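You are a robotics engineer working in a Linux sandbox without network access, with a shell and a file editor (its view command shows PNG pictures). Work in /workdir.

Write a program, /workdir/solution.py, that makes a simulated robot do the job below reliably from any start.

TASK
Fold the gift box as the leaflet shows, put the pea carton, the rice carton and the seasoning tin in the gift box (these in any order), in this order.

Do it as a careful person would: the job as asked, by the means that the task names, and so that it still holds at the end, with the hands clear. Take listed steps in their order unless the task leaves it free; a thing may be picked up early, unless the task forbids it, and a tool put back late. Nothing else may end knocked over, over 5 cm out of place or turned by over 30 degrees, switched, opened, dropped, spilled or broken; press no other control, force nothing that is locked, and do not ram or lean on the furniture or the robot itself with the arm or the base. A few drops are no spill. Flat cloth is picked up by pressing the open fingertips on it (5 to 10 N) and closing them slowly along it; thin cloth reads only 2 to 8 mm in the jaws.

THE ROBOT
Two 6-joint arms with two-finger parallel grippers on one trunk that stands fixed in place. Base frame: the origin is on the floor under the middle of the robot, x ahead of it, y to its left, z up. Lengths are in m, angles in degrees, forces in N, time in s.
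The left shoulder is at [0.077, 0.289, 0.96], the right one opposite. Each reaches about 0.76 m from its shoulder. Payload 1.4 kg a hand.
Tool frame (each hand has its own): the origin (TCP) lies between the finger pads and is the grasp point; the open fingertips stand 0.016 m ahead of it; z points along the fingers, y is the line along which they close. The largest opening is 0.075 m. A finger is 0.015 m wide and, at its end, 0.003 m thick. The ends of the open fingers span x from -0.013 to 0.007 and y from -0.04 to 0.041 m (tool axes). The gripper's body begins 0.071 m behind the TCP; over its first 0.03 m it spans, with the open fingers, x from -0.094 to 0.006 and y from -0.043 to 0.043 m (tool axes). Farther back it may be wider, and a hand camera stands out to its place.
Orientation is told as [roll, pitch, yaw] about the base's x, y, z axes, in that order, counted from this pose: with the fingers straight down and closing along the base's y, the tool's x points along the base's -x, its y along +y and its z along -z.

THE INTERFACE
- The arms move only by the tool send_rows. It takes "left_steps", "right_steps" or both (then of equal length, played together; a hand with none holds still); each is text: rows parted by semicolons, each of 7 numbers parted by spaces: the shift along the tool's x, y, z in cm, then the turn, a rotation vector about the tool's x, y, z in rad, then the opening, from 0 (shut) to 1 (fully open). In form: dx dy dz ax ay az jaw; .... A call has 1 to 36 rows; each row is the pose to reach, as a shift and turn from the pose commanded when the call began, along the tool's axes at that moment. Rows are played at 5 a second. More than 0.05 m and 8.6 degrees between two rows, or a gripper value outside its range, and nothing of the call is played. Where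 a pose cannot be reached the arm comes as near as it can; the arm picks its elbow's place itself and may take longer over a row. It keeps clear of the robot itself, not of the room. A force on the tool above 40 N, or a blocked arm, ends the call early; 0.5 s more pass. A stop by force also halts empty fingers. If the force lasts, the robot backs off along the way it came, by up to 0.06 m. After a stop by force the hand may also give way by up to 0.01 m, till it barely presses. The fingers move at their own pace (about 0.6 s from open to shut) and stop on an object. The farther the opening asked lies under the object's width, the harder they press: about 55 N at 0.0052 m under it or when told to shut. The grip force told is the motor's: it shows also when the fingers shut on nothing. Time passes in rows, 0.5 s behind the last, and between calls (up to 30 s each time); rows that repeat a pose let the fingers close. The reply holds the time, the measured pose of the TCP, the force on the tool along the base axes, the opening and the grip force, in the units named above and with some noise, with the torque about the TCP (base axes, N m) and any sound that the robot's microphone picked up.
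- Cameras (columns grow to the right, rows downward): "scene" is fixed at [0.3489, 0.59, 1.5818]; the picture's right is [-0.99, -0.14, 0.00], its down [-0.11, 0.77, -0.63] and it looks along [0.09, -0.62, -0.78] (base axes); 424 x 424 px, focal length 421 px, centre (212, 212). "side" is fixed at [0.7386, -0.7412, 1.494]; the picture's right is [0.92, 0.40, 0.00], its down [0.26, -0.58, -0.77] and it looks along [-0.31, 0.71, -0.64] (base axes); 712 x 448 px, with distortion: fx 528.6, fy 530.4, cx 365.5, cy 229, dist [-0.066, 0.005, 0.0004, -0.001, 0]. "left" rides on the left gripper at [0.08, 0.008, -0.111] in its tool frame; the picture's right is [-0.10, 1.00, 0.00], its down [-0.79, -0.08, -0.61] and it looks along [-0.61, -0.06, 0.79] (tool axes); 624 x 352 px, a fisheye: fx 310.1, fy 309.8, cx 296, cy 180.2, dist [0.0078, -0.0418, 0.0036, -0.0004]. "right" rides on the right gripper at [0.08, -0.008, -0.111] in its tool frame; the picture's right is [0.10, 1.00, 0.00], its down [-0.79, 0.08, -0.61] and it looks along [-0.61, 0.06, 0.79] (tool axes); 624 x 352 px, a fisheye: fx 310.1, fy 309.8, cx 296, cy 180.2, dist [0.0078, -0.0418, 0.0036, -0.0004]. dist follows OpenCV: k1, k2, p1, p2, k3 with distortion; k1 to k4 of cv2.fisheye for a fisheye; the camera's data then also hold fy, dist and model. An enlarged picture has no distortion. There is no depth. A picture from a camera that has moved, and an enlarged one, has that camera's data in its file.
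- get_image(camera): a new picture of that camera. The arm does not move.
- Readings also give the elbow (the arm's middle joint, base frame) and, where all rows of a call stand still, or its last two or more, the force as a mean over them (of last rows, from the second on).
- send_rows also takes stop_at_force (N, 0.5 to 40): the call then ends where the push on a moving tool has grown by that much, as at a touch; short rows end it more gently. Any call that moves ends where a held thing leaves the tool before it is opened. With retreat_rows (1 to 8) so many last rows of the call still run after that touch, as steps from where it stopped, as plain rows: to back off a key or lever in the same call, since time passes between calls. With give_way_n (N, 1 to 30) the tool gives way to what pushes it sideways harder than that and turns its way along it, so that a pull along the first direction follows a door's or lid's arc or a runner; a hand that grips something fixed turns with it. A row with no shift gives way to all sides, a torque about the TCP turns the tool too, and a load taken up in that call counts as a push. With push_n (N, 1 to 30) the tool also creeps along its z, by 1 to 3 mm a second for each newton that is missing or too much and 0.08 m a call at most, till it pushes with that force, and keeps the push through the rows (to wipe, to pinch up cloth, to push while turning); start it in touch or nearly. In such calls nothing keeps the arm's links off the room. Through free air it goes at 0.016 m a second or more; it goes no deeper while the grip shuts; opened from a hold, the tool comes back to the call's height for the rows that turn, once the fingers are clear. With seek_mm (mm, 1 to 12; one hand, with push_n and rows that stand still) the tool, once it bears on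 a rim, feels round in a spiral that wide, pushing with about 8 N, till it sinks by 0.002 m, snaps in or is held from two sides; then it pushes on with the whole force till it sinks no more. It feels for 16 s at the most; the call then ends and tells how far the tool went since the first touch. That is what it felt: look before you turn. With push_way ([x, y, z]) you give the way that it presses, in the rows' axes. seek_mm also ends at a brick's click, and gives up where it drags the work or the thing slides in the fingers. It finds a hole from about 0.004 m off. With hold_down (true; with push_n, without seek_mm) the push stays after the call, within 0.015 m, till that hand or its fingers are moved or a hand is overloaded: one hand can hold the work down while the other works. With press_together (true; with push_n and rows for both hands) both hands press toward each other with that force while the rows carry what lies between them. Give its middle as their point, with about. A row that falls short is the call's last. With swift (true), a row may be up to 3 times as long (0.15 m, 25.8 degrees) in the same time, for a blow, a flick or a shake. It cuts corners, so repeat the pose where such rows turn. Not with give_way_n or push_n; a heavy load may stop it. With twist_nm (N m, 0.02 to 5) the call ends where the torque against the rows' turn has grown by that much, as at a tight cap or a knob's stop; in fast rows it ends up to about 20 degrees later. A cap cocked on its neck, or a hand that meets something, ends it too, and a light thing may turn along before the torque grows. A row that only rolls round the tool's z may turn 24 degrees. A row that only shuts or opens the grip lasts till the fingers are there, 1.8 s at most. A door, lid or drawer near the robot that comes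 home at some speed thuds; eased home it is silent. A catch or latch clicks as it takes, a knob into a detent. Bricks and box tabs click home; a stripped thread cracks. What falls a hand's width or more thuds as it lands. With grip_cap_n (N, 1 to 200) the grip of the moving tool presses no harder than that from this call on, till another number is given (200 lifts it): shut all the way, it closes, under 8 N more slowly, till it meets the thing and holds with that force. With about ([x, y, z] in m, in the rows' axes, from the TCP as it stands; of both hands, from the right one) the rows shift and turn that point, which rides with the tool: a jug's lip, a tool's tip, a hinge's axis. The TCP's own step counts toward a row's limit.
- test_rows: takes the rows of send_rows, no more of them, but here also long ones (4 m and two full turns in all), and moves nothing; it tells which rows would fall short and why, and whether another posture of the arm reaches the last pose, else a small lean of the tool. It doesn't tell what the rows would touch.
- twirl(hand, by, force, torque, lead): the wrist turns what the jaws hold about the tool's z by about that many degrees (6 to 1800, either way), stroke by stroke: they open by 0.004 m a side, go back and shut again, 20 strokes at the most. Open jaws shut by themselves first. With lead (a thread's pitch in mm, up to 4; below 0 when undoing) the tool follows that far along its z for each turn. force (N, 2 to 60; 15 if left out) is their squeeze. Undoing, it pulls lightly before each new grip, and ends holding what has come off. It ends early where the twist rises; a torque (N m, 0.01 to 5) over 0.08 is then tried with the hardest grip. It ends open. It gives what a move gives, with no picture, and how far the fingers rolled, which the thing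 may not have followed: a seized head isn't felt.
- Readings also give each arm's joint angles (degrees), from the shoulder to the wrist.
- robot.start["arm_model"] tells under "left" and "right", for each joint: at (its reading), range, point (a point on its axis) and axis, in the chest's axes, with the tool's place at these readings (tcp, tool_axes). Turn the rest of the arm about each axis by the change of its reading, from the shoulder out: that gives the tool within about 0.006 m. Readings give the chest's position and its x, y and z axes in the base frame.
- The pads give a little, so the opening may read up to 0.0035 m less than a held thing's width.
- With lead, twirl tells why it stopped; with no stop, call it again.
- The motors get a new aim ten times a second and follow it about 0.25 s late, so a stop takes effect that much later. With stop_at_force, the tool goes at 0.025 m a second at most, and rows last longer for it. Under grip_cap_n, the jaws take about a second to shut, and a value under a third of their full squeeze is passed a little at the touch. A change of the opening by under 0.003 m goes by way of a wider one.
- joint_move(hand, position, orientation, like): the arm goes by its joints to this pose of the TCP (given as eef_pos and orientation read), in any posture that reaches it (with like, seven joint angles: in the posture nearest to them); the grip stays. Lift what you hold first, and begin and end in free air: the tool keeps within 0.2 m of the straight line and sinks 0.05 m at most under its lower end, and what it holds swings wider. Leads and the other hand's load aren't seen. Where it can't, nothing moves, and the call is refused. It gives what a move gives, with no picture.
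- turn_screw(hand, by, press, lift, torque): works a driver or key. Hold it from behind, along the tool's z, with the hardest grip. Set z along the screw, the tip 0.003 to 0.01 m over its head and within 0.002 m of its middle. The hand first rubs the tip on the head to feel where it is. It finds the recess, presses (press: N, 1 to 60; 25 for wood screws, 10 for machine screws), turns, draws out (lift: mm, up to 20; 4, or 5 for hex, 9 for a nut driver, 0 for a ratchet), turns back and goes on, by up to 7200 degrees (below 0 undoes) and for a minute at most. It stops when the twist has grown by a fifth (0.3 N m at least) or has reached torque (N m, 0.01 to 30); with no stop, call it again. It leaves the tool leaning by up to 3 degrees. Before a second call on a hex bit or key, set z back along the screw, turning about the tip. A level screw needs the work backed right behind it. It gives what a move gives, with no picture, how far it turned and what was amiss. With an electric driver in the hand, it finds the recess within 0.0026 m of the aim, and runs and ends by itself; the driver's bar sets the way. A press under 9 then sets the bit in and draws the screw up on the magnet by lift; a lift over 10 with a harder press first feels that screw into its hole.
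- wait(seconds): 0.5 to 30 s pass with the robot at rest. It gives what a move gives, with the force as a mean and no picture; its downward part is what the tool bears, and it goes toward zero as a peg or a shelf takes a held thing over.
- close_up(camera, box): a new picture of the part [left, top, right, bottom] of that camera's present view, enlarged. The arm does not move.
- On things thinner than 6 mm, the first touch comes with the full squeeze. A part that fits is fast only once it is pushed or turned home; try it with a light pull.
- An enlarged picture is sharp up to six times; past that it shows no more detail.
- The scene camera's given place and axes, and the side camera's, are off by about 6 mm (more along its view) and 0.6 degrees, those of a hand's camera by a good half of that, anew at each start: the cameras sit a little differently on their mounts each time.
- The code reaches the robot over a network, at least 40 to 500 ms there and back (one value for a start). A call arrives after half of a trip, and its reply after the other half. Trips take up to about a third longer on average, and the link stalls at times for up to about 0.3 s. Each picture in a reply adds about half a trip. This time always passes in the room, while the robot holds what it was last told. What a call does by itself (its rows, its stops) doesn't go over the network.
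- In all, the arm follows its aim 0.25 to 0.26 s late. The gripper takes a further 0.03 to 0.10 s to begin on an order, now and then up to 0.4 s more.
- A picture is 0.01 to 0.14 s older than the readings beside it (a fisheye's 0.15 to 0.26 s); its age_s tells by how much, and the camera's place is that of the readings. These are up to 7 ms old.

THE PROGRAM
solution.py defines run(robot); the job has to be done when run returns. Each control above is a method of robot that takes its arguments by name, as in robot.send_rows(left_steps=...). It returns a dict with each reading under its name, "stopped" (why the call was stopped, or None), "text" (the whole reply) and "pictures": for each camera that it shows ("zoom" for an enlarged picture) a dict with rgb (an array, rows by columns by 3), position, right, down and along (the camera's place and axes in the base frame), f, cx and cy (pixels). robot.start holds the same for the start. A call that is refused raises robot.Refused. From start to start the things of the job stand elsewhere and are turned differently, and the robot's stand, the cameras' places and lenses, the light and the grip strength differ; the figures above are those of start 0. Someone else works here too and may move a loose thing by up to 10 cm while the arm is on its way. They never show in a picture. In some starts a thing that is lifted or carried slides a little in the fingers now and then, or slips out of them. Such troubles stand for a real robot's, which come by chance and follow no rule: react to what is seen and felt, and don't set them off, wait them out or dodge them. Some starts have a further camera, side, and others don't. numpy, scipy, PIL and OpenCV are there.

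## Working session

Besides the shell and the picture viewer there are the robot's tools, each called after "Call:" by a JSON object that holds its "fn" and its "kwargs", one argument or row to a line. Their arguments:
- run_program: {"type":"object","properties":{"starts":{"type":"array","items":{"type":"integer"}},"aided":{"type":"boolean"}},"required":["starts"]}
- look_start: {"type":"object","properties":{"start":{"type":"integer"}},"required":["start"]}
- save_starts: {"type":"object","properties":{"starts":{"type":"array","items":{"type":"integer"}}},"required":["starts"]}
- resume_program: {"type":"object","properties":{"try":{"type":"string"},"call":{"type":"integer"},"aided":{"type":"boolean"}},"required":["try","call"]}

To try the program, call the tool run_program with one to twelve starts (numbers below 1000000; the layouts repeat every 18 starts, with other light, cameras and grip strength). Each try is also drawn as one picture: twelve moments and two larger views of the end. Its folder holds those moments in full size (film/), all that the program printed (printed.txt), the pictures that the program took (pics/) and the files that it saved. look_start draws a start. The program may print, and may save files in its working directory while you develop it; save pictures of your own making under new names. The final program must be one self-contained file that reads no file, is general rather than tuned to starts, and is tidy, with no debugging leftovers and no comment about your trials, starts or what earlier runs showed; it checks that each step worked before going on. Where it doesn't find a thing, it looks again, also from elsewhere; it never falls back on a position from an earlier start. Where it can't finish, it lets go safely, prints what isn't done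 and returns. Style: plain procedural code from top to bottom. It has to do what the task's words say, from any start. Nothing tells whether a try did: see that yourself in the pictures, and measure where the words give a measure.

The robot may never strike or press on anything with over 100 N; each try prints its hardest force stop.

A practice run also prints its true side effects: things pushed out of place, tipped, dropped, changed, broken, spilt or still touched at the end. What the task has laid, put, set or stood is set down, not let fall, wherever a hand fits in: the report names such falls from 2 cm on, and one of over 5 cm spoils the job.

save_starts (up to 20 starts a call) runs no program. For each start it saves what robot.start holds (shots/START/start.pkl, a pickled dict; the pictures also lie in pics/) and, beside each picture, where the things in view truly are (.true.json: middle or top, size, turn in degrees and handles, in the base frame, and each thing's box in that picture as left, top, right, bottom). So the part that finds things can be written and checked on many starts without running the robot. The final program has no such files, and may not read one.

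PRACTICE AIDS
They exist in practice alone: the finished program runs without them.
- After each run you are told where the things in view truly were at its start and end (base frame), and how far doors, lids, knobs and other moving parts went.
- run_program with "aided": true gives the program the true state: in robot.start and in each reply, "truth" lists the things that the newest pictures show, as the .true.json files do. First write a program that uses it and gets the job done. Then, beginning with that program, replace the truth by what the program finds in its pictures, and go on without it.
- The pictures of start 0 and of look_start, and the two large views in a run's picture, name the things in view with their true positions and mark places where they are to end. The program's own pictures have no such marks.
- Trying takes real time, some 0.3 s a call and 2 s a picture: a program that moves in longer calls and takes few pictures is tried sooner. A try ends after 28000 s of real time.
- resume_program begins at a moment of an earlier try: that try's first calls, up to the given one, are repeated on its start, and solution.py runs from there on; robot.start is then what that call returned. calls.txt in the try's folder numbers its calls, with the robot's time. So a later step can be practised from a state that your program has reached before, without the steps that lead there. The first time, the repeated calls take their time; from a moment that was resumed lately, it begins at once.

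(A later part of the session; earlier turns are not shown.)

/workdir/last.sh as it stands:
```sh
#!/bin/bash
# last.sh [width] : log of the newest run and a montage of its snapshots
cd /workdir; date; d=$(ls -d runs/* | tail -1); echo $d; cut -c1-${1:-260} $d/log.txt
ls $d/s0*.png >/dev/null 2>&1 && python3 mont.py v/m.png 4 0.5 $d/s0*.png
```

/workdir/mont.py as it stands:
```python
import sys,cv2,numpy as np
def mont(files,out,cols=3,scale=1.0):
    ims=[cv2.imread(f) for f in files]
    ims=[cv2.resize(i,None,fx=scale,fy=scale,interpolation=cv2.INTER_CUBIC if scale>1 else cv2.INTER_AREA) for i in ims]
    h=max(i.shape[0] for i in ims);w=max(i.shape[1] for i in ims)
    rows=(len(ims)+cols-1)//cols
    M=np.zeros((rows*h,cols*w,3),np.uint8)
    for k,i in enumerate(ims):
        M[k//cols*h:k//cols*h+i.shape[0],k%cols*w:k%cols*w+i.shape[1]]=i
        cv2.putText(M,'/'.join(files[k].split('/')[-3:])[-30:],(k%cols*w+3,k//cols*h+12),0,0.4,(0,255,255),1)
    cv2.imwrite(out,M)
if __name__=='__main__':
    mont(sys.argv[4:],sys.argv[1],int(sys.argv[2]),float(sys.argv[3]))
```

Call:
{"fn": "resume_program", "kwargs": {
  "try": "033_start14",
  "call": 122,
  "aided": true
}}

```text
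start 14: the program crashed; ended at 574 s after 255 calls; force stops 2, the hardest at 42 N; side effects: none; picture: runs/043_start14/film.png
truly, at the start (base frame, m): gift box middle [0.41, 0.142, 0.741], turned -94.0 degrees; pea carton middle [0.53, -0.313, 0.772], turned -153.0 degrees; gift box inside top [0.414, 0.142, 0.743], turned -94.0 degrees; rice carton middle [0.492, -0.238, 0.772], turned -153.0 degrees; seasoning tin middle [0.615, -0.223, 0.772], turned 117.0 degrees; gift box front wall middle [0.314, 0.149, 0.741], turned to 0.0 degrees (shut 90.0, open 0.0); gift box right front ear middle [0.306, 0.008, 0.741], turned to 0.0 degrees (shut 90.0, open 0.0); gift box right outer wall middle [0.401, 0.003, 0.741], turned to 0.0 degrees (shut 90.0, open 0.0); gift box right wall top middle [0.399, -0.027, 0.741], turned to 0.0 degrees (shut 90.0, open 0.0); gift box right inner wall middle [0.397, -0.056, 0.741], turned to 0.0 degrees (shut 90.0, open 0.0); gift box back wall middle [0.505, 0.136, 0.741], turned to 0.0 degrees (shut 90.0, open 0.0); gift box right back ear middle [0.495, -0.004, 0.741], turned to 0.0 degrees (shut 90.0, open 0.0); gift box left front ear middle [0.325, 0.289, 0.741], turned to 0.0 degrees (shut 90.0, open 0.0); gift box left outer wall middle [0.419, 0.282, 0.741], turned to 0.0 degrees (shut 90.0, open 0.0); gift box left wall top middle [0.421, 0.312, 0.741], turned to 0.0 degrees (shut 90.0, open 0.0); gift box left back ear middle [0.513, 0.277, 0.741], turned to 0.0 degrees (shut 90.0, open 0.0)
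truly, at the end (base frame, m): gift box middle [0.372, 0.222, 0.741], turned -92.0 degrees; pea carton middle [0.53, -0.313, 0.772], turned -153.0 degrees; gift box inside top [0.376, 0.221, 0.743], turned -92.0 degrees; rice carton middle [0.492, -0.238, 0.772], turned -153.0 degrees; seasoning tin middle [0.615, -0.223, 0.772], turned 117.0 degrees; gift box left inner wall middle [0.377, 0.358, 0.798], turned to 55.8 degrees (shut 90.0, open 0.0); gift box left wall top middle [0.378, 0.377, 0.777], turned to 44.7 degrees (shut 90.0, open 0.0); gift box left front ear middle [0.338, 0.335, 0.767], turned to 86.2 degrees (shut 90.0, open 0.0); gift box left outer wall middle [0.377, 0.356, 0.758], turned to 37.4 degrees (shut 90.0, open 0.0); gift box left back ear middle [0.414, 0.331, 0.766], turned to 87.5 degrees (shut 90.0, open 0.0); gift box front wall middle [0.303, 0.224, 0.768], turned to 90.0 degrees (shut 90.0, open 0.0); gift box back wall middle [0.441, 0.219, 0.768], turned to 91.0 degrees (shut 90.0, open 0.0); maple board middle [0.554, -0.254, 0.745], turned 117.0 degrees; gift box right wall top middle [0.368, 0.111, 0.795], turned to 86.9 degrees (shut 90.0, open 0.0); gift box right outer wall middle [0.368, 0.108, 0.768], turned to 89.5 degrees (shut 90.0, open 0.0); gift box right front ear middle [0.33, 0.113, 0.767], turned to 89.6 degrees (shut 90.0, open 0.0)
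truly, parts that move: gift box front wall turns from 90 (shut) to 0 (open) degrees: 0 at the start, 0 to 91.5 on the way, 90 at the end; gift box right front ear turns from 90 (shut) to 0 (open) degrees: 0 at the start, 0 to 90 on the way, 89.6 at the end; gift box right outer wall turns from 90 (shut) to 0 (open) degrees: 0 at the start, 0 to 90.5 on the way, 89.5 at the end; gift box right wall top turns from 90 (shut) to 0 (open) degrees: 0 at the start, -0.1 to 96.8 on the way, 86.9 at the end; gift box right inner wall turns from 90 (shut) to 0 (open) degrees: 0 at the start, 0 to 111.2 on the way, 92.3 at the end; gift box back wall turns from 90 (shut) to 0 (open) degrees: 0 at the start, 0 to 91.4 on the way, 91 at the end; gift box right back ear turns from 90 (shut) to 0 (open) degrees: 0 at the start, 0 to 90 on the way, 89.6 at the end; gift box left front ear turns from 90 (shut) to 0 (open) degrees: 0 at the start, -1.1 to 156.3 on the way, 86.2 at the end
Traceback (most recent call last):
  File "solution.py", line 1282, in run
    attempt(close_end)
    ~~~~~~~^^^^^^^^^^^
  File "solution.py", line 1221, in attempt
    return step(*arguments)
  File "solution.py", line 957, in close_end
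    raise Trouble('the tabs of an end wall have not clicked home')
<run_path>.Trouble: the tabs of an end wall have not clicked home
```

```bash
cd /workdir && ./last.sh 250 | tail -n +21 | sed 's/e--=90 e+-=90//; s/E-=90 i-=92 t-=87//'
```

```text
 277 fit2 126/0 d[ 12.2 -22.1   4.1   0.5  -0.8  -3.4] sd[1.6 2.5 3.1] w+ 86~1(86) w- 92~1(92)
 283 take | r tip [-67.9 -54.3  28. ] lean -0.1 F [0. 1. 2.] o2.0 g52 | box [357, 224, 744] h87 t2  e++?-22  w-=91 w+=86
 286 held | r tip [-67.6 -56.1  26.5] lean -0.2 F [0. 1. 7.] o2.0 g52 | box [357, 224, 745] h87 t3  e++?-22  w-=91 w+=86
 288 fit3 131/0 d[ 5.5 14.6  1.1  0.9 -0.3  1.7] sd[1.3 2.1 1.9] w+ 89~1(86) w- 92~3(91) e++ -21~1(-22) e-+ 0~6(-1)
 294 ear | l tip [ 68.4 151.   28.9] lean 0.1 F [ 1.  1. -0.] o2.0 g52 | box [361, 221, 742] h85 t1  e++=5  w-=88 w+?86
 300 ear over | l tip [49.2 69.7 30.8] lean 1.4 F [-1. -2.  1.] o2.3 g52 | r tip [-70.8 -68.2  26.5] lean -1.2 F [0. 0. 6.] o2.0 g52 | box [360, 225, 742] h88 t0  e++=154 E-=89 i-=92 t-=87 w-=88 w+=86
 308 fit4 135/4 d[ 3.5  0.4 -0.3  0.7  0.2  1.6] sd[1.1 1.6 1.5] w+ 90~1(86) w- 92~3(88) e++ 80~6(81) e-+ 0~6(-1)
 315 ear | l tip [-64.8 151.7  31.5] lean -0.5 F [-1. -1. -0.] o2.3 g52 | box [362, 223, 742] h86 t0 e--=90 e-+=4 e+-=90 e++=81  w-=89 w+?86
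 321 ear over | l tip [-55.3  69.   28.1] lean 0.2 F [ 1. -3. -0.] o2.3 g52 | r tip [-77.  -66.2  26.5] lean -0.5 F [-0.  1.  6.] o2.0 g52 | box [362, 223, 742] h85 t1 e--=90 e-+=156 e+-=90 e++=81 E-=89 i-=92 t-=87 w-=89 w+?86
 328 fit5 133/30 d[ 6.   1.5 -2.5 -1.   1.3 -1.8] sd[1.2 1.9 1.6] w+ 94~1(86) w- 92~3(89) e++ 80~6(81) e-+ 80~6(82)
 328 fit6 none
 328 TROUBLE fold_ears: it found no way there; nothing moved | l tip [  54.4 -101.5  110.4] lean 0.2 F [-1.  2.  0.] o74.8 g0 | r tip [-162.7  -76.6   26.5] lean -0.2 F [-1.  0.  7.] o2.0 g52 | box [361, 222, 742] h85 t0 e--=90 e-+=82 e+-=90 e++=81 E
 345 carry s 1 twist -76 room 20
 346 fit7 10/83 d[ 6.3  2.1  0.8 -0.  -0.5  0.4] sd[7.  6.4 4.6] w+ 90~5(86) w- 93~5(89)
 346 fit8 108/77 d[-10.6  -9.6   0.6   0.1  -0.6  -2.4] sd[2.8 4.2 4.3] w+ 89~4(86) w- 93~5(89)
 349 fit9 30/59 d[-8.1  1.   1.7  0.   0.4 -2.4] sd[ 4.4 12.   4.4] w+ 89~4(86) w- 89~4(89)
 349 fit10 28/63 d[-8.4  1.5  1.6 -0.   0.1 -2.2] sd[ 4.7 19.9  4.4] w+ 88~4(86) w- 90~4(89)
 351 fit11 52/59 d[-7.3  0.3  1.6 -0.   0.5 -2.2] sd[5.1 7.3 4.6] w+ 88~3(86) w- 89~3(89)
 351 fit12 50/62 d[-7.9  1.4  1.5 -0.1  0.2 -2.2] sd[ 5.6 19.9  4.6] w+ 88~4(86) w- 90~4(89)
 353 fit13 40/59 d[-7.   0.8  1.5  0.1  0.4 -1.9] sd[ 4.8 12.   4.5] w+ 88~4(86) w- 89~4(89)
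 353 fit14 40/63 d[-7.8  1.3  1.5  0.1  0.2 -2. ] sd[ 5.2 19.9  4.5] w+ 88~4(86) w- 90~4(89)
 353 TROUBLE fold_ears: the box cannot be made out | l tip [  0.8  -0.  147.1] lean 0.2 F [-1.  0.  1.] o74.8 g0 | r tip [ -29.5 -476.5  195.2] lean 1.4 F [1. 0. 0.] o30.2 g0 | box [361, 223, 741] h85 t0 e--?90 e-+=82 e+-=90 e++=81 E-=89 i-=92 t-=87 
 359 carry s -1 twist 0 room 34
 360 fit15 34/54 d[-9.6  1.1  1.4 -0.2  0.5 -2.7] sd[ 4.4 12.   4.4] w+ 89~4(86) w- 90~4(89)
 360 fit16 28/63 d[-7.6  1.4  1.7  0.3  0.1 -2.2] sd[ 4.7 19.9  4.4] w+ 88~4(86) w- 90~4(89)
 362 fit17 27/63 d[-7.1  0.8  1.7  0.2  0.3 -1.7] sd[ 4.3 12.   4.4] w+ 89~4(86) w- 90~4(89)
 362 fit18 140/0 d[ -7.4 -22.    3.5  -0.1   0.3  -1.9] sd[1.3 0.8 0.7] w+ 89~1(86) w- 90~1(89)
 365 fit19 114/0 d[-2.6 -5.   0.4 -0.7  0.8 -0.2] sd[3.6 4.7 4.3] w+ 89~4(86) w- 90~4(89)
 371 take | l tip [-69.4   0.2  27. ] lean 0.1 F [-1.  1.  1.] o2.0 g52 | box [364, 223, 742] h85 t0 e--=90 e-+=82 e+-=90 e++=81  w-=90 w+=86
 374 carried | l tip [-68.2   0.2  27. ] lean 0.5 F [ 0. -2.  2.] o2.0 g51 | box [348, 238, 742] h87 t0 e--=90 e-+=82 e+-=90 e++=81  w-=90 w+=86
 381 fit20 114/0 d[13.7 -8.9  0.7  0.1 -0.2 -2.2] sd[1.5 2.4 3.2] w+ 87~1(86) w- 91~1(90)
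 387 take | r tip [-68.1 -54.2  28.3] lean 0.1 F [-0. -0.  0.] o2.0 g52 | box [357, 238, 742] h88 t1 e--=90 e-+=82 e+-=90 e++=81  w-=90 w+=86
 389 held | r tip [-68.7 -55.8  26.6] lean -0.0 F [-0. -1.  8.] o2.0 g52 | box [357, 238, 743] h88 t1 e--=90 e-+=82 e+-=90 e++=81  w-=90 w+=86
 392 fit21 128/10 d[ 5.1 12.6 -2.   1.3 -1.   3. ] sd[1.3 1.8 1.5] w+ 90~1(86) w- 91~3(90) e++ 80~6(81) e-+ 80~6(82)
 392 SAVE state022
 393 fit23 125/5 d[  1.2 -13.9  -2.2   1.5  -1.1   0.7] sd[1.4 0.7 2.2] w+ 88~1(86) w- 90~3(90) E+ 84~1(0) t+ 72~6(1) i+ 106~6(1)
 400 lifted | l tip [ -0.5 252.   13.1] lean -41.5 F [-0. -0. -0.] o0.0 g40 | r tip [-80.5 -54.9  34.7] lean 0.6 F [ 1.  1. -1.] o2.0 g52 | box [352, 235, 757] h88 t6 e--=90 e-+=82 e+-=90 e++=81  w-=90 w+?86
 402 under | l tip [  6.2 214.8   9.2] lean -39.3 F [1. 4. 0.] o0.0 g40 | r tip [-82.2 -62.9  31.1] lean 1.4 F [-0. -1.  1.] o2.0 g52 | box [352, 224, 750] h87 t4 e--=90 e-+=82 e+-=90 e++=81 E-=90 E+=5 i-=92 i+=3 t-=87 t+=3 w-=90 w+?86
 404 lowered | l tip [  6.8 213.5   8.8] lean -39.3 F [1. 4. 0.] o0.0 g40 | r tip [-80.6 -59.5  26.8] lean 1.5 F [-2. -5.  8.] o2.0 g52 | box [355, 228, 741] h87 t0 e--=90 e-+=82 e+-=90 e++=81 E-=90 E+=12 i-=92 i+=8 t-=87 t+=10 w-=90 w+?86
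 408 upright | l tip [  0.7 117.4  46.3] lean -10.9 F [2. 8. 4.] o0.0 g40 | box [356, 227, 741] h87 t0 e--=90 e-+=90 e+-=90 e++=90 E-=90 E+=90 i-=92 t-=87 t+=12 w-=90 w+?86
 410 up | l tip [ -0.9 113.2  71.1] lean -11.9 F [-0.  2. -1.] o0.0 g40 | box [356, 227, 743] h87 t1 e--=90 e-+=90 e+-=90 e++=90 E-=90 E+=90 i-=92 t-=87 t+=16 w-=91 w+?86
 415 swept | l tip [  0.6 107.9  32.3] lean -0.4 F [-1. -2.  3.] o40.3 g1 | box [357, 227, 741] h87 t0 e--=90 e-+=89 e+-=90 e++=89 E-=90 E+=85 i-=92 i+=65 t-=87 t+=72 w-=90 w+?86
 417 squeezed | l tip [  0.4 110.   29.3] lean -1.0 F [-1.  4.  6.] o13.3 g52 | box [356, 227, 741] h87 t0 e--=90 e-+=91 e+-=90 e++=91 E-=90 E+=90 i-=92 i+=95 t-=87 t+=74 w-=90 w+?86
 419 pushed | l tip [ -0.2 109.8  24.9] lean -0.3 F [ 0.  2. 24.] o13.9 g14 | box [356, 227, 741] h87 t0 e--=90 e-+=90 e+-=90 e++=90 E-=90 E+=90 i-=92 i+=96 t-=87 t+=74 w-=90 w+?86
 421 eased | l tip [ -1.  109.5  16.1] lean -0.5 F [ 2. -0. 19.] o15.7 g11 | box [356, 227, 741] h87 t0 e--=90 e-+=90 e+-=90 e++=90 E-=90 E+=90 i-=92 i+=96 t-=87 t+=74 w-=90 w+?86
 423 open | l tip [ -0.4 109.3  18.3] lean -0.6 F [-1. -1.  1.] o30.2 g1 | box [356, 227, 741] h87 t0 e--=90 e-+=90 e+-=90 e++=89 E-=90 E+=88 i-=92 i+=88 t-=87 t+=71 w-=90 w+?86
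 425 risen | l tip [ -3.3 109.2  94. ] lean -0.6 F [-0.  1. -1.] o30.2 g0 | box [356, 227, 743] h87 t1 e--=90 e-+=88 e+-=90 e++=85 E-=90 E+=52 i-=92 i+=56 t-=87 t+=45 w-=91 w+?86
 432 top | l tip [ -2.8 108.1  53.6] lean -0.8 F [ 2. -1. 18.] o69.9 g0 | box [356, 228, 741] h87 t0 e--=90 e-+=87 e+-=90 e++=86 E-=90 E+=52 i-=92 i+=72 t-=87 t+=50 w-=90 w+?86
 435 done | l tip [ -4.5 109.3 111.6] lean -1.2 F [ 0. -0. -1.] o70.2 g0 | box [356, 228, 742] h87 t0 e--=90 e-+=87 e+-=90 e++=85 E-=90 E+=52 i-=92 i+=56 t-=87 t+=45 w-=90 w+?86
 435 TROUBLE close_end: the tabs of an end wall have not clicked home | l tip [ -4.5 109.3 111.6] lean -1.2 F [ 0. -0. -1.] o70.2 g0 | r tip [-79.8 -59.2  27. ] lean 1.3 F [-1. -2. 10.] o2.0 g52 | box [356, 228, 742] h87 t0 e--=90 e-+=87 e+-=90 e++=8
 449 fit24 142/7 d[-1.1  6.5 -0.9 -5.1  1.7 -2.5] sd[1.6 1.  3.9] w+ 81~2(87) w- 90~1(90)
 455 take | r tip [-67.8 -52.5  28.1] lean -0.1 F [0. 1. 1.] o2.0 g52 | box [362, 229, 742] h89 t0 e--=90 e-+?87 e+-=90 e++=85 E-=90 E+=52 i-=92 i+=56 t-=87 t+=45 w-=90 w+=87
 458 held | r tip [-67.4 -54.3  26.8] lean -0.2 F [1. 2. 9.] o2.0 g52 | box [362, 228, 742] h89 t0 e--=90 e-+?87 e+-=90 e++=85 E-=90 E+=52 i-=92 i+=56 t-=87 t+=45 w-=90 w+=87
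 458 fit25 144/0 d[ 6.7 -7.6 -4.6 -1.7 -0.3  1.8] sd[1.9 1.9 1.5] w+ 89~1(87) w- 90~3(90) E+ 43~2(52) t+ 47~3(45) i+ 62~3(56)
 466 lifted | l tip [ -0.4 251.9  13.6] lean -41.5 F [ 0. -0.  1.] o0.0 g39 | r tip [-78.4 -48.1  34.5] lean 0.3 F [-0. -0.  0.] o2.0 g52 | box [357, 227, 754] h89 t6 e--=90 e-+?87 e+-=90 e++=85 E-=90 E+=52 i-=92 i+=56 t-=87 t+=45 w-=90 w+=87
 468 under | l tip [ -1.2 200.6  10.8] lean -42.0 F [1. 1. 1.] o0.0 g39 | r tip [-78.3 -48.1  34.6] lean 0.3 F [ 2.  0. -2.] o2.0 g52 | box [357, 227, 754] h89 t6 e--=90 e-+=87 e+-=90 e++=85 E-=90 E+=52 i-=92 i+=56 t-=87 t+=45 w-=90 w+?87
 470 lowered | l tip [ -1.3 200.5  10.7] lean -42.1 F [1. 1. 0.] o0.0 g39 | r tip [-76.7 -46.9  26.3] lean 0.1 F [-2. -5.  8.] o2.0 g52 | box [363, 225, 741] h88 t0 e--=90 e-+=87 e+-=90 e++=85 E-=90 E+=52 i-=92 i+=56 t-=87 t+=45 w-=90 w+?87
 474 upright | l tip [ -3.3 115.3  47.7] lean -11.0 F [0. 9. 3.] o0.0 g39 | box [363, 225, 741] h88 t0 e--=90 e-+=90 e+-=90 e++=90 E-=90 E+=90 i-=92 i+=56 t-=87 t+=45 w-=90 w+?87
 475 up | l tip [ -3.2 103.8  74.4] lean -14.5 F [ 2.  0. -2.] o0.0 g39 | box [364, 224, 742] h88 t1 e--=90 e-+=88 e+-=90 e++=86 E-=90 E+=62 i-=92 i+=56 t-=87 t+=46 w-=91 w+?87
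 480 swept | l tip [ -2.2 117.2  30.1] lean 2.0 F [-1. -2.  3.] o39.4 g0 | box [364, 224, 741] h88 t0 e--=90 e-+=82 e+-=90 e++=81 E-=90 i-=92 i+=73 t-=87 t+=53 w-=90 w+?87
 482 squeezed | l tip [ -2.7 112.5  27.3] lean 0.8 F [-1.  1.  4.] o2.3 g52 | box [364, 224, 741] h88 t0 e--=90 e-+=89 e+-=90 e++=89 E-=90 E+=16 i-=92 i+=56 t-=87 t+=44 w-=90 w+?87
 485 pushed | l tip [ -4.7 110.4  14.8] lean 0.2 F [-0. -0. 15.] o2.9 g14 | box [364, 224, 741] h88 t0 e--=90 e-+=90 e+-=90 e++=90 E-=90 E+=16 i-=92 i+=56 t-=87 t+=44 w-=91 w+?87
 486 eased | l tip [ -4.7 110.4  13.6] lean 0.2 F [-0. -0. 16.] o2.9 g10 | box [364, 224, 741] h88 t0 e--=90 e-+=90 e+-=90 e++=90 E-=90 E+=16 i-=92 i+=56 t-=87 t+=44 w-=91 w+?87
 489 open | l tip [ -4.2 110.7  15.8] lean 0.3 F [ 0.  0. -1.] o29.9 g0 | box [364, 224, 742] h88 t0 e--=90 e-+=85 e+-=90 e++=87 E-=90 E+=16 i-=92 i+=55 t-=87 t+=44 w-=91 w+?87
 490 risen | l tip [ -7.8 109.4  89.6] lean 0.2 F [-1.  0. -1.] o29.9 g0 | box [364, 224, 742] h88 t0 e--=90 e-+=85 e+-=90 e++=87 E-=90 E+=16 i-=92 i+=55 t-=87 t+=44 w-=91 w+?87
 498 top | l tip [ -7.8 109.   51.5] lean -1.9 F [ 0.  0. 18.] o69.6 g0 | box [364, 224, 741] h88 t0 e--=90 e-+=85 e+-=90 e++=87 E-=90 E+=16 i-=92 i+=55 t-=87 t+=44 w-=91 w+?87
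 501 done | l tip [ -9.8 110.  108.4] lean -2.3 F [-1.  0. -1.] o69.9 g0 | box [364, 224, 742] h88 t0 e--=90 e-+=84 e+-=90 e++=87 E-=90 E+=16 i-=92 i+=55 t-=87 t+=44 w-=91 w+?87
 501 TROUBLE close_end: the tabs of an end wall have not clicked home | l tip [ -9.8 110.  108.4] lean -2.3 F [-1.  0. -1.] o69.9 g0 | r tip [-75.9 -48.   26.4] lean 0.3 F [ 0. -2.  9.] o2.0 g52 | box [364, 224, 742] h88 t0 e--=90 e-+=84 e+-=90 e++=8
 514 fit26 118/3 d[ 1.7 -6.8  6.1  2.2 -0.7 -1.8] sd[1.9 3.1 3.3] w+ 85~2(91) w- 92~1(91)
 520 take | r tip [-67.5 -53.9  28.8] lean -0.0 F [ 0. -0.  0.] o2.0 g52 | box [370, 226, 742] h89 t1 e--=90 e-+=83 e+-=90 e++?87 E-=90 E+=16 i-=92 i+=55 t-=87 t+=44 w-=90 w+=91
 523 held | r tip [-67.7 -55.2  27.2] lean -0.1 F [2. 2. 9.] o2.0 g52 | box [370, 226, 743] h89 t1 e--=90 e-+=83 e+-=90 e++?87 E-=90 E+=16 i-=92 i+=55 t-=87 t+=44 w-=90 w+=91
 524 fit27 114/6 d[ 4.4 -4.4 -3.9 -0.3 -0.6  1.9] sd[1.5 1.  2.2] w+ 89~1(91) w- 92~3(90) E+ 86~2(16) t+ 72~6(44) i+ 106~6(55)
 531 lifted | l tip [ -0.3 252.5  15. ] lean -41.6 F [-0.  0.  2.] o0.0 g39 | r tip [-77.3 -51.4  36.8] lean 0.5 F [ 1.  1. -2.] o2.0 g52 | box [364, 226, 758] h89 t6 e--=90 e-+=83 e+-?90 e++=87 E-=90 E+=16 i-=92 i+=55 t-=87 t+=44 w-=90 w+=91
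   !! ['stopped in row 5 (left hand): the force on the tool passed its limit at 40 N (the readings are from after the stop); the commanded']
 533 under | l tip [  3.7 218.4  20.1] lean -41.6 F [ 0.  1. -0.] o0.0 g0 | r tip [-78.6 -52.9  35.3] lean 0.6 F [ 0. -1.  0.] o2.0 g52 | box [364, 224, 757] h89 t6 e--=90 e-+=83 e+-?90 e++=87 E-=90 E+=16 i-=92 i+=55 t-=87 t+=44 w-=90 w+=91
 534 lowered | l tip [  4.3 219.8  19.2] lean -41.3 F [-1.  0. -1.] o0.0 g0 | r tip [-74.  -51.4  27.1] lean 0.5 F [-1. -2.  8.] o2.0 g51 | box [370, 222, 742] h88 t0 e--=90 e-+=83 e+-?90 e++=87 E-=90 E+=16 i-=92 i+=55 t-=87 t+=44 w-=90 w+=91
 539 upright | l tip [ -0.5 123.6  42.1] lean -9.1 F [1. 9. 4.] o0.0 g0 | box [371, 222, 741] h88 t0 e--=90 e-+=90 e+-?90 e++=90 E-=90 E+=90 i-=92 i+=55 t-=87 t+=44 w-=90 w+=91
 541 up | l tip [ -1.1 118.   60.7] lean -9.7 F [ 1.  3. -4.] o0.0 g0 | box [372, 221, 744] h88 t2 e--=90 e-+=90 e+-?90 e++=90 E-=90 E+=90 i-=92 i+=55 t-=87 t+=44 w-=91 w+=91
 545 swept | l tip [-0.9 93.5 62.1] lean -2.4 F [-0. -7. 29.] o38.9 g0 | box [372, 220, 741] h88 t0 e--=90 e-+=87 e+-?90 e++=88 E-=90 E+=44 i-=92 i+=68 t-=87 t+=56 w-=90 w+=91
 547 squeezed | l tip [ -1.1 106.5  62.3] lean -0.1 F [-1. -1. 30.] o0.0 g41 | box [372, 220, 741] h88 t0 e--=90 e-+=88 e+-?90 e++=88 E-=90 E+=44 i-=92 i+=75 t-=87 t+=49 w-=90 w+=91
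   !! ['stopped in row 7 (left hand): the force on the tool passed its limit at 42 N (the readings are from after the stop); the commanded']
 549 pushed | l tip [ -7.  109.6  65.8] lean -0.1 F [-0. -0.  2.] o0.0 g0 | box [372, 221, 742] h88 t0 e--=90 e-+=86 e+-?90 e++=88 E-=90 E+=40 i-=92 i+=72 t-=87 t+=53 w-=90 w+=91
 551 eased | l tip [ -6.7 109.8  65.1] lean -0.1 F [-1.  0.  4.] o0.0 g0 | box [372, 221, 742] h88 t0 e--=90 e-+=86 e+-?90 e++=88 E-=90 E+=40 i-=92 i+=72 t-=87 t+=53 w-=90 w+=91
 553 open | l tip [ -5.6 108.7  61.3] lean -0.3 F [1. 0. 4.] o29.9 g0 | box [372, 221, 742] h88 t0 e--=90 e-+=86 e+-?90 e++=87 E-=90 E+=33 i-=92 i+=71 t-=87 t+=56 w-=90 w+=91
 554 risen | l tip [ -5.5 108.8 132.1] lean -0.4 F [-0. -1.  0.] o29.9 g0 | box [372, 221, 742] h88 t0 e--=90 e-+=86 e+-?90 e++=88 E-=90 E+=39 i-=92 i+=56 t-=87 t+=45 w-=90 w+=91
 562 top | l tip [ -5.1 110.2  57. ] lean -1.2 F [ 3. -1. 18.] o69.6 g0 | box [372, 221, 742] h88 t0 e--=90 e-+=86 e+-?90 e++=88 E-=90 E+=37 i-=92 i+=56 t-=87 t+=45 w-=90 w+=91
 565 done | l tip [ -6.8 110.9 114.8] lean -1.8 F [-0. -0. -1.] o69.9 g0 | box [372, 221, 742] h88 t0 e--=90 e-+=86 e+-?90 e++=88 E-=90 E+=37 i-=92 i+=56 t-=87 t+=45 w-=90 w+=91
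 565 TROUBLE close_end: the tabs of an end wall have not clicked home | l tip [ -6.8 110.9 114.8] lean -1.8 F [-0. -0. -1.] o69.9 g0 | r tip [-72.6 -53.5  28.4] lean 0.5 F [ 0. -1.  0.] o2.0 g52 | box [372, 221, 742] h88 t0 e--=90 e-+=86 e+-?90 e++=8
```

```bash
cd /workdir && ls && wc -l src/*.py && cat src/a_base.py
```

```text
__pycache__
cam.py
dev.py
e1.py
e2.py
e3.py
e4.py
geo.py
last.sh
log.txt
mk.sh
mont.py
moves.txt
ortho.py
pics
refit.py
runs
shots
solution.py
src
src_ctx4
st.sh
start0
t1.py
t10.py
t11.py
t12.py
t13.py
t2.py
t3.py
t4.py
t5.py
t6.py
t7.py
t8.py
t9.py
v
vis.py
  281 src/a_base.py
  307 src/b_model.py
   61 src/c_drag.py
  105 src/d_walls.py
  203 src/e_ends.py
  243 src/f_goods.py
   68 src/g_main.py
    1 src/state.py
   23 src/x1.py
   16 src/x2.py
   19 src/x3.py
   73 src/z_dbg.py
 1400 total
"""Fold the gift box as its leaflet shows, then set the two cartons and the tin in it.

Lengths are in mm, angles in degrees, poses are 4 x 4 matrices. The box frame lies on the table
under the middle of the box's floor, with Y along the box and Z up.
"""
from types import SimpleNamespace

import cv2
import numpy as np
from scipy.spatial.transform import Rotation

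HANDS = ('left', 'right')
OPEN = 75.0                                     # widest opening of the jaws
TIP = np.array([0.0, 0.0, 16.0])                # between the fingertips, in the tool frame
UP = np.array([0.0, 0.0, 1.0])
DOWN = np.diag([-1.0, 1.0, -1.0])               # tool axes at roll = pitch = yaw = 0
JOINTS = [0, 1, 3, 4, 5, 6]                     # the joints that move, of the seven that are read
STIFFNESS = np.array([80, 80, 80, 10, 10, 10])  # of those joints, N m / rad

S = SimpleNamespace()                           # the robot and what is known of the scene
inv = np.linalg.inv


class Trouble(Exception):
    """A step did not work, even after retries."""


# ---------------------------------------------------------------- geometry

def vec(*values):
    return np.array(values, float)


def sin(angle):
    return np.sin(np.radians(angle))


def cos(angle):
    return np.cos(np.radians(angle))


def wrap(angle, period=360):
    return (angle + period / 2) % period - period / 2


def spin(axis, angle):
    """Rotation matrix about 'x', 'y' or 'z'."""
    i, j = {'x': (1, 2), 'y': (2, 0), 'z': (0, 1)}[axis]
    R = np.eye(3)
    R[i, i] = R[j, j] = cos(angle)
    R[j, i], R[i, j] = sin(angle), -sin(angle)
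    return R


def frame(R=None, p=(0, 0, 0)):
    T = np.eye(4)
    T[:3, 3] = p
    if R is not None:
        T[:3, :3] = R
    return T


def shift(x=0, y=0, z=0):
    return frame(p=(x, y, z))


def turn(axis, angle):
    return frame(spin(axis, angle))


def apply(T, points):
    return np.asarray(points, float) @ T[:3, :3].T + T[:3, 3]


def about(R, pivot):
    return frame(R, pivot - R @ pivot)


def rotvec(R):
    return Rotation.from_matrix(R).as_rotvec(degrees=True)


def rotmat(v):
    return Rotation.from_rotvec(v, degrees=True).as_matrix()


def heading(T):
    """Direction of a level frame's Y axis, counted from the base's x."""
    return np.degrees(np.arctan2(T[1, 1], T[0, 1]))


def level_frame(x, y, direction):
    return frame(spin('z', direction - 90), (x, y, S.table))


# ---------------------------------------------------------------- arm model

def forward(hand, q):
    """Tool pose and Jacobian (mm and rad for each rad) at these joint angles."""
    model = S.model[hand]
    T = shift(*S.chest)
    points, axes = [], []
    for joint, angle in zip(JOINTS, q):
        point, axis = 1000 * vec(*model['point'][joint]), vec(*model['axis'][joint])
        axis /= np.linalg.norm(axis)
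        points.append(apply(T, point))
        axes.append(T[:3, :3] @ axis)
        T = T @ about(rotmat(axis * (angle - model['at'][joint])), point)
    T = T @ frame(rotmat(rotvec(np.array(model['tool_axes']).T)), 1000 * vec(*model['tcp']))
    return T, np.vstack([np.cross(axes, T[:3, 3] - points).T, np.transpose(axes)])


def joints_for(hand, T):
    q = vec(*S.reply[hand + '_joint angles'])[JOINTS]
    scale = vec(.001, .001, .001, 1, 1, 1)
    for _ in range(40):
        now, J = forward(hand, q)
        error = np.r_[T[:3, 3] - now[:3, 3], np.radians(rotvec(T[:3, :3] @ now[:3, :3].T))] * scale
        if np.abs(error).max() < 1e-5:
            break
        J = J * scale[:, None]
        step = np.degrees(np.linalg.solve(J.T @ J + 1e-5 * np.eye(6), J.T @ error))
        q += step * min(1, 20 / np.abs(step).max())
    return q


def room(hand, *poses):
    """The least distance of a joint from its limits in these poses; below 0 if out of reach or at the trunk."""
    limits, least = np.array(S.model[hand]['range'])[JOINTS], 99
    for T in poses:
        q = joints_for(hand, T)
        if np.abs(forward(hand, q)[0] - T).max() > 0.05:
            return -99
        camera, wrist = apply(T, [(80, 0, -111), (-44, 0, -131)])[:, 0]
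        least = min(least, *wrap(q) - limits[:, 0], *limits[:, 1] - wrap(q), camera - 180, wrist - 230)
    return least


def loaded(hand, T, force, at=TIP):
    """The command that makes the soft arm, standing at T, exert this force at a point of the tool."""
    q = joints_for(hand, T)
    torque = forward(hand, q)[1].T @ np.r_[force, np.cross(T[:3, :3] @ at, force)] / 1000
    return forward(hand, q + np.degrees(torque / STIFFNESS))[0]


# ---------------------------------------------------------------- moving

def measured(hand):
    R = Rotation.from_euler('xyz', S.reply[hand + '_orientation'], degrees=True).as_matrix()
    return frame(R @ DOWN, 1000 * vec(*S.reply[hand + '_eef_pos']))


def opening(hand):
    return 1000 * S.reply[hand + '_opening']


def take_reply(reply):
    S.reply = reply
    dbg_reply(reply)
    S.clicks += sum(line.count('click') for line in reply['text'].splitlines() if line.startswith('heard'))
    if reply.get('stopped'):
        S.aim = {hand: measured(hand) for hand in HANDS}
    return reply.get('stopped')


def wait(seconds):
    take_reply(S.robot.wait(seconds=seconds))


def travel(hand, T):
    """Through free air, by the joints."""
    angles = Rotation.from_matrix(T[:3, :3] @ DOWN).as_euler('xyz', degrees=True)
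    S.aim[hand] = T
    return take_reply(S.robot.joint_move(hand=hand, position=(T[:3, 3] / 1000).tolist(),
                                         orientation=angles.tolist()))


def move(hand, *poses, jaw=None, step=25, rate=7, rest=0, **options):
    """Straight through these poses, in rows of at most step mm and rate degrees. Tells why it stopped.

    jaw is one opening, or one for each pose."""
    poses = poses or [S.aim[hand]]
    rows, last = [], S.aim[hand]
    for T, width in zip(poses, np.broadcast_to(S.jaw[hand] if jaw is None else jaw, len(poses))):
        way, twist = T[:3, 3] - last[:3, 3], rotvec(last[:3, :3].T @ T[:3, :3])
        count = int(max(np.linalg.norm(way) / step, np.linalg.norm(twist) / rate) - 1e-6) + 1
        rows += [(frame(last[:3, :3] @ rotmat(twist * k / count), last[:3, 3] + way * k / count), width)
                 for k in range(1, count + 1)]
        last = T
    rows += rows[-1:] * rest
    for first in range(0, len(rows), 36):
        part = rows[first:first + 36]
        steps = [(inv(S.aim[hand]) @ T, width) for T, width in part]
        text = ';'.join(' '.join('%.4f' % v for v in (*D[:3, 3] / 10, *np.radians(rotvec(D[:3, :3])), width / OPEN))
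                        for D, width in steps)
        S.aim[hand], S.jaw[hand] = part[-1]
        stopped = take_reply(S.robot.send_rows(**{hand + '_steps': text}, **options))
        if stopped:
            return stopped
    return None


def arrive(hand, T, **options):
    """Move to T in free air and take out what the soft joints lag behind."""
    stopped = move(hand, T, **options)
    if not stopped:
        now = measured(hand)
        way, twist = T[:3, 3] - now[:3, 3], rotvec(T[:3, :3] @ now[:3, :3].T)
        if 1 < np.linalg.norm(way) < 15:
            stopped = move(hand, frame(rotmat(0.7 * twist) @ T[:3, :3], T[:3, 3] + 0.8 * way))
    return stopped


def grip(hand, force=200):
    move(hand, jaw=0, grip_cap_n=force)
    return opening(hand)


def spread(hand, width=OPEN):
    if S.jaw[hand] != width:
        move(hand, jaw=width, grip_cap_n=200)


def relax(hand):
    """Take the load off a hand where it stands."""
    move(hand, measured(hand), step=10, rate=3)


def rise(hand, height):
    move(hand, shift(z=height) @ S.aim[hand])


# ---------------------------------------------------------------- poses in the box frame

def axes(closing, lean=0, pitch=0):
    """Fingers down with the tool's y heading this way from the box's X; lean lifts the +y finger."""
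    return spin('z', closing - 90) @ spin('x', lean) @ DOWN @ spin('y', pitch)


def finger(side, width):
    """The inner face of one fingertip, in the tool frame."""
    return TIP + vec(0, side * width / 2, 0)


def command(hand, T):
    """What the arm has to read when its tool truly is at T."""
    return frame(S.tilt[hand].T @ T[:3, :3], apply(T, TIP) + UP * S.height_error[hand]) @ shift(*-TIP)


def actual(hand):
    """Where the tool truly is."""
    T = measured(hand)
    return frame(S.tilt[hand] @ T[:3, :3], apply(T, TIP) - UP * S.height_error[hand]) @ shift(*-TIP)


def in_box(hand):
    return inv(S.box) @ actual(hand)


def pose(hand, point, R, at=TIP, force=None):
    """The command that puts a point of the tool at a point of the box frame, pressing with a force."""
    T = command(hand, S.box @ frame(R, point) @ shift(*-at))
    return T if force is None else loaded(hand, T, S.box[:3, :3] @ force, at)


def press(hand, at, force):
    """Press straight down with a point of the tool, from the pose in which the hand now stands."""
    return move(hand, loaded(hand, measured(hand), -UP * force, at), step=6, rate=3, rest=1)


def land(hand, point, R, force, at=TIP):
    """Set both fingertips down, the point between them here, and let the wrist settle on them."""
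    arrive(hand, pose(hand, point + UP * 10, R))
    move(hand, pose(hand, point, R), pose(hand, point, R, force=-UP * force), step=6, rate=3)
    press(hand, at, force)
    dbg('land2', hand)
    error = apply(in_box(hand), TIP)[2] - point[2]
    if abs(error) > 12:
        raise Trouble('the %s hand did not come down where it should' % hand)
    S.height_error[hand] += error
    return in_box(hand)
```

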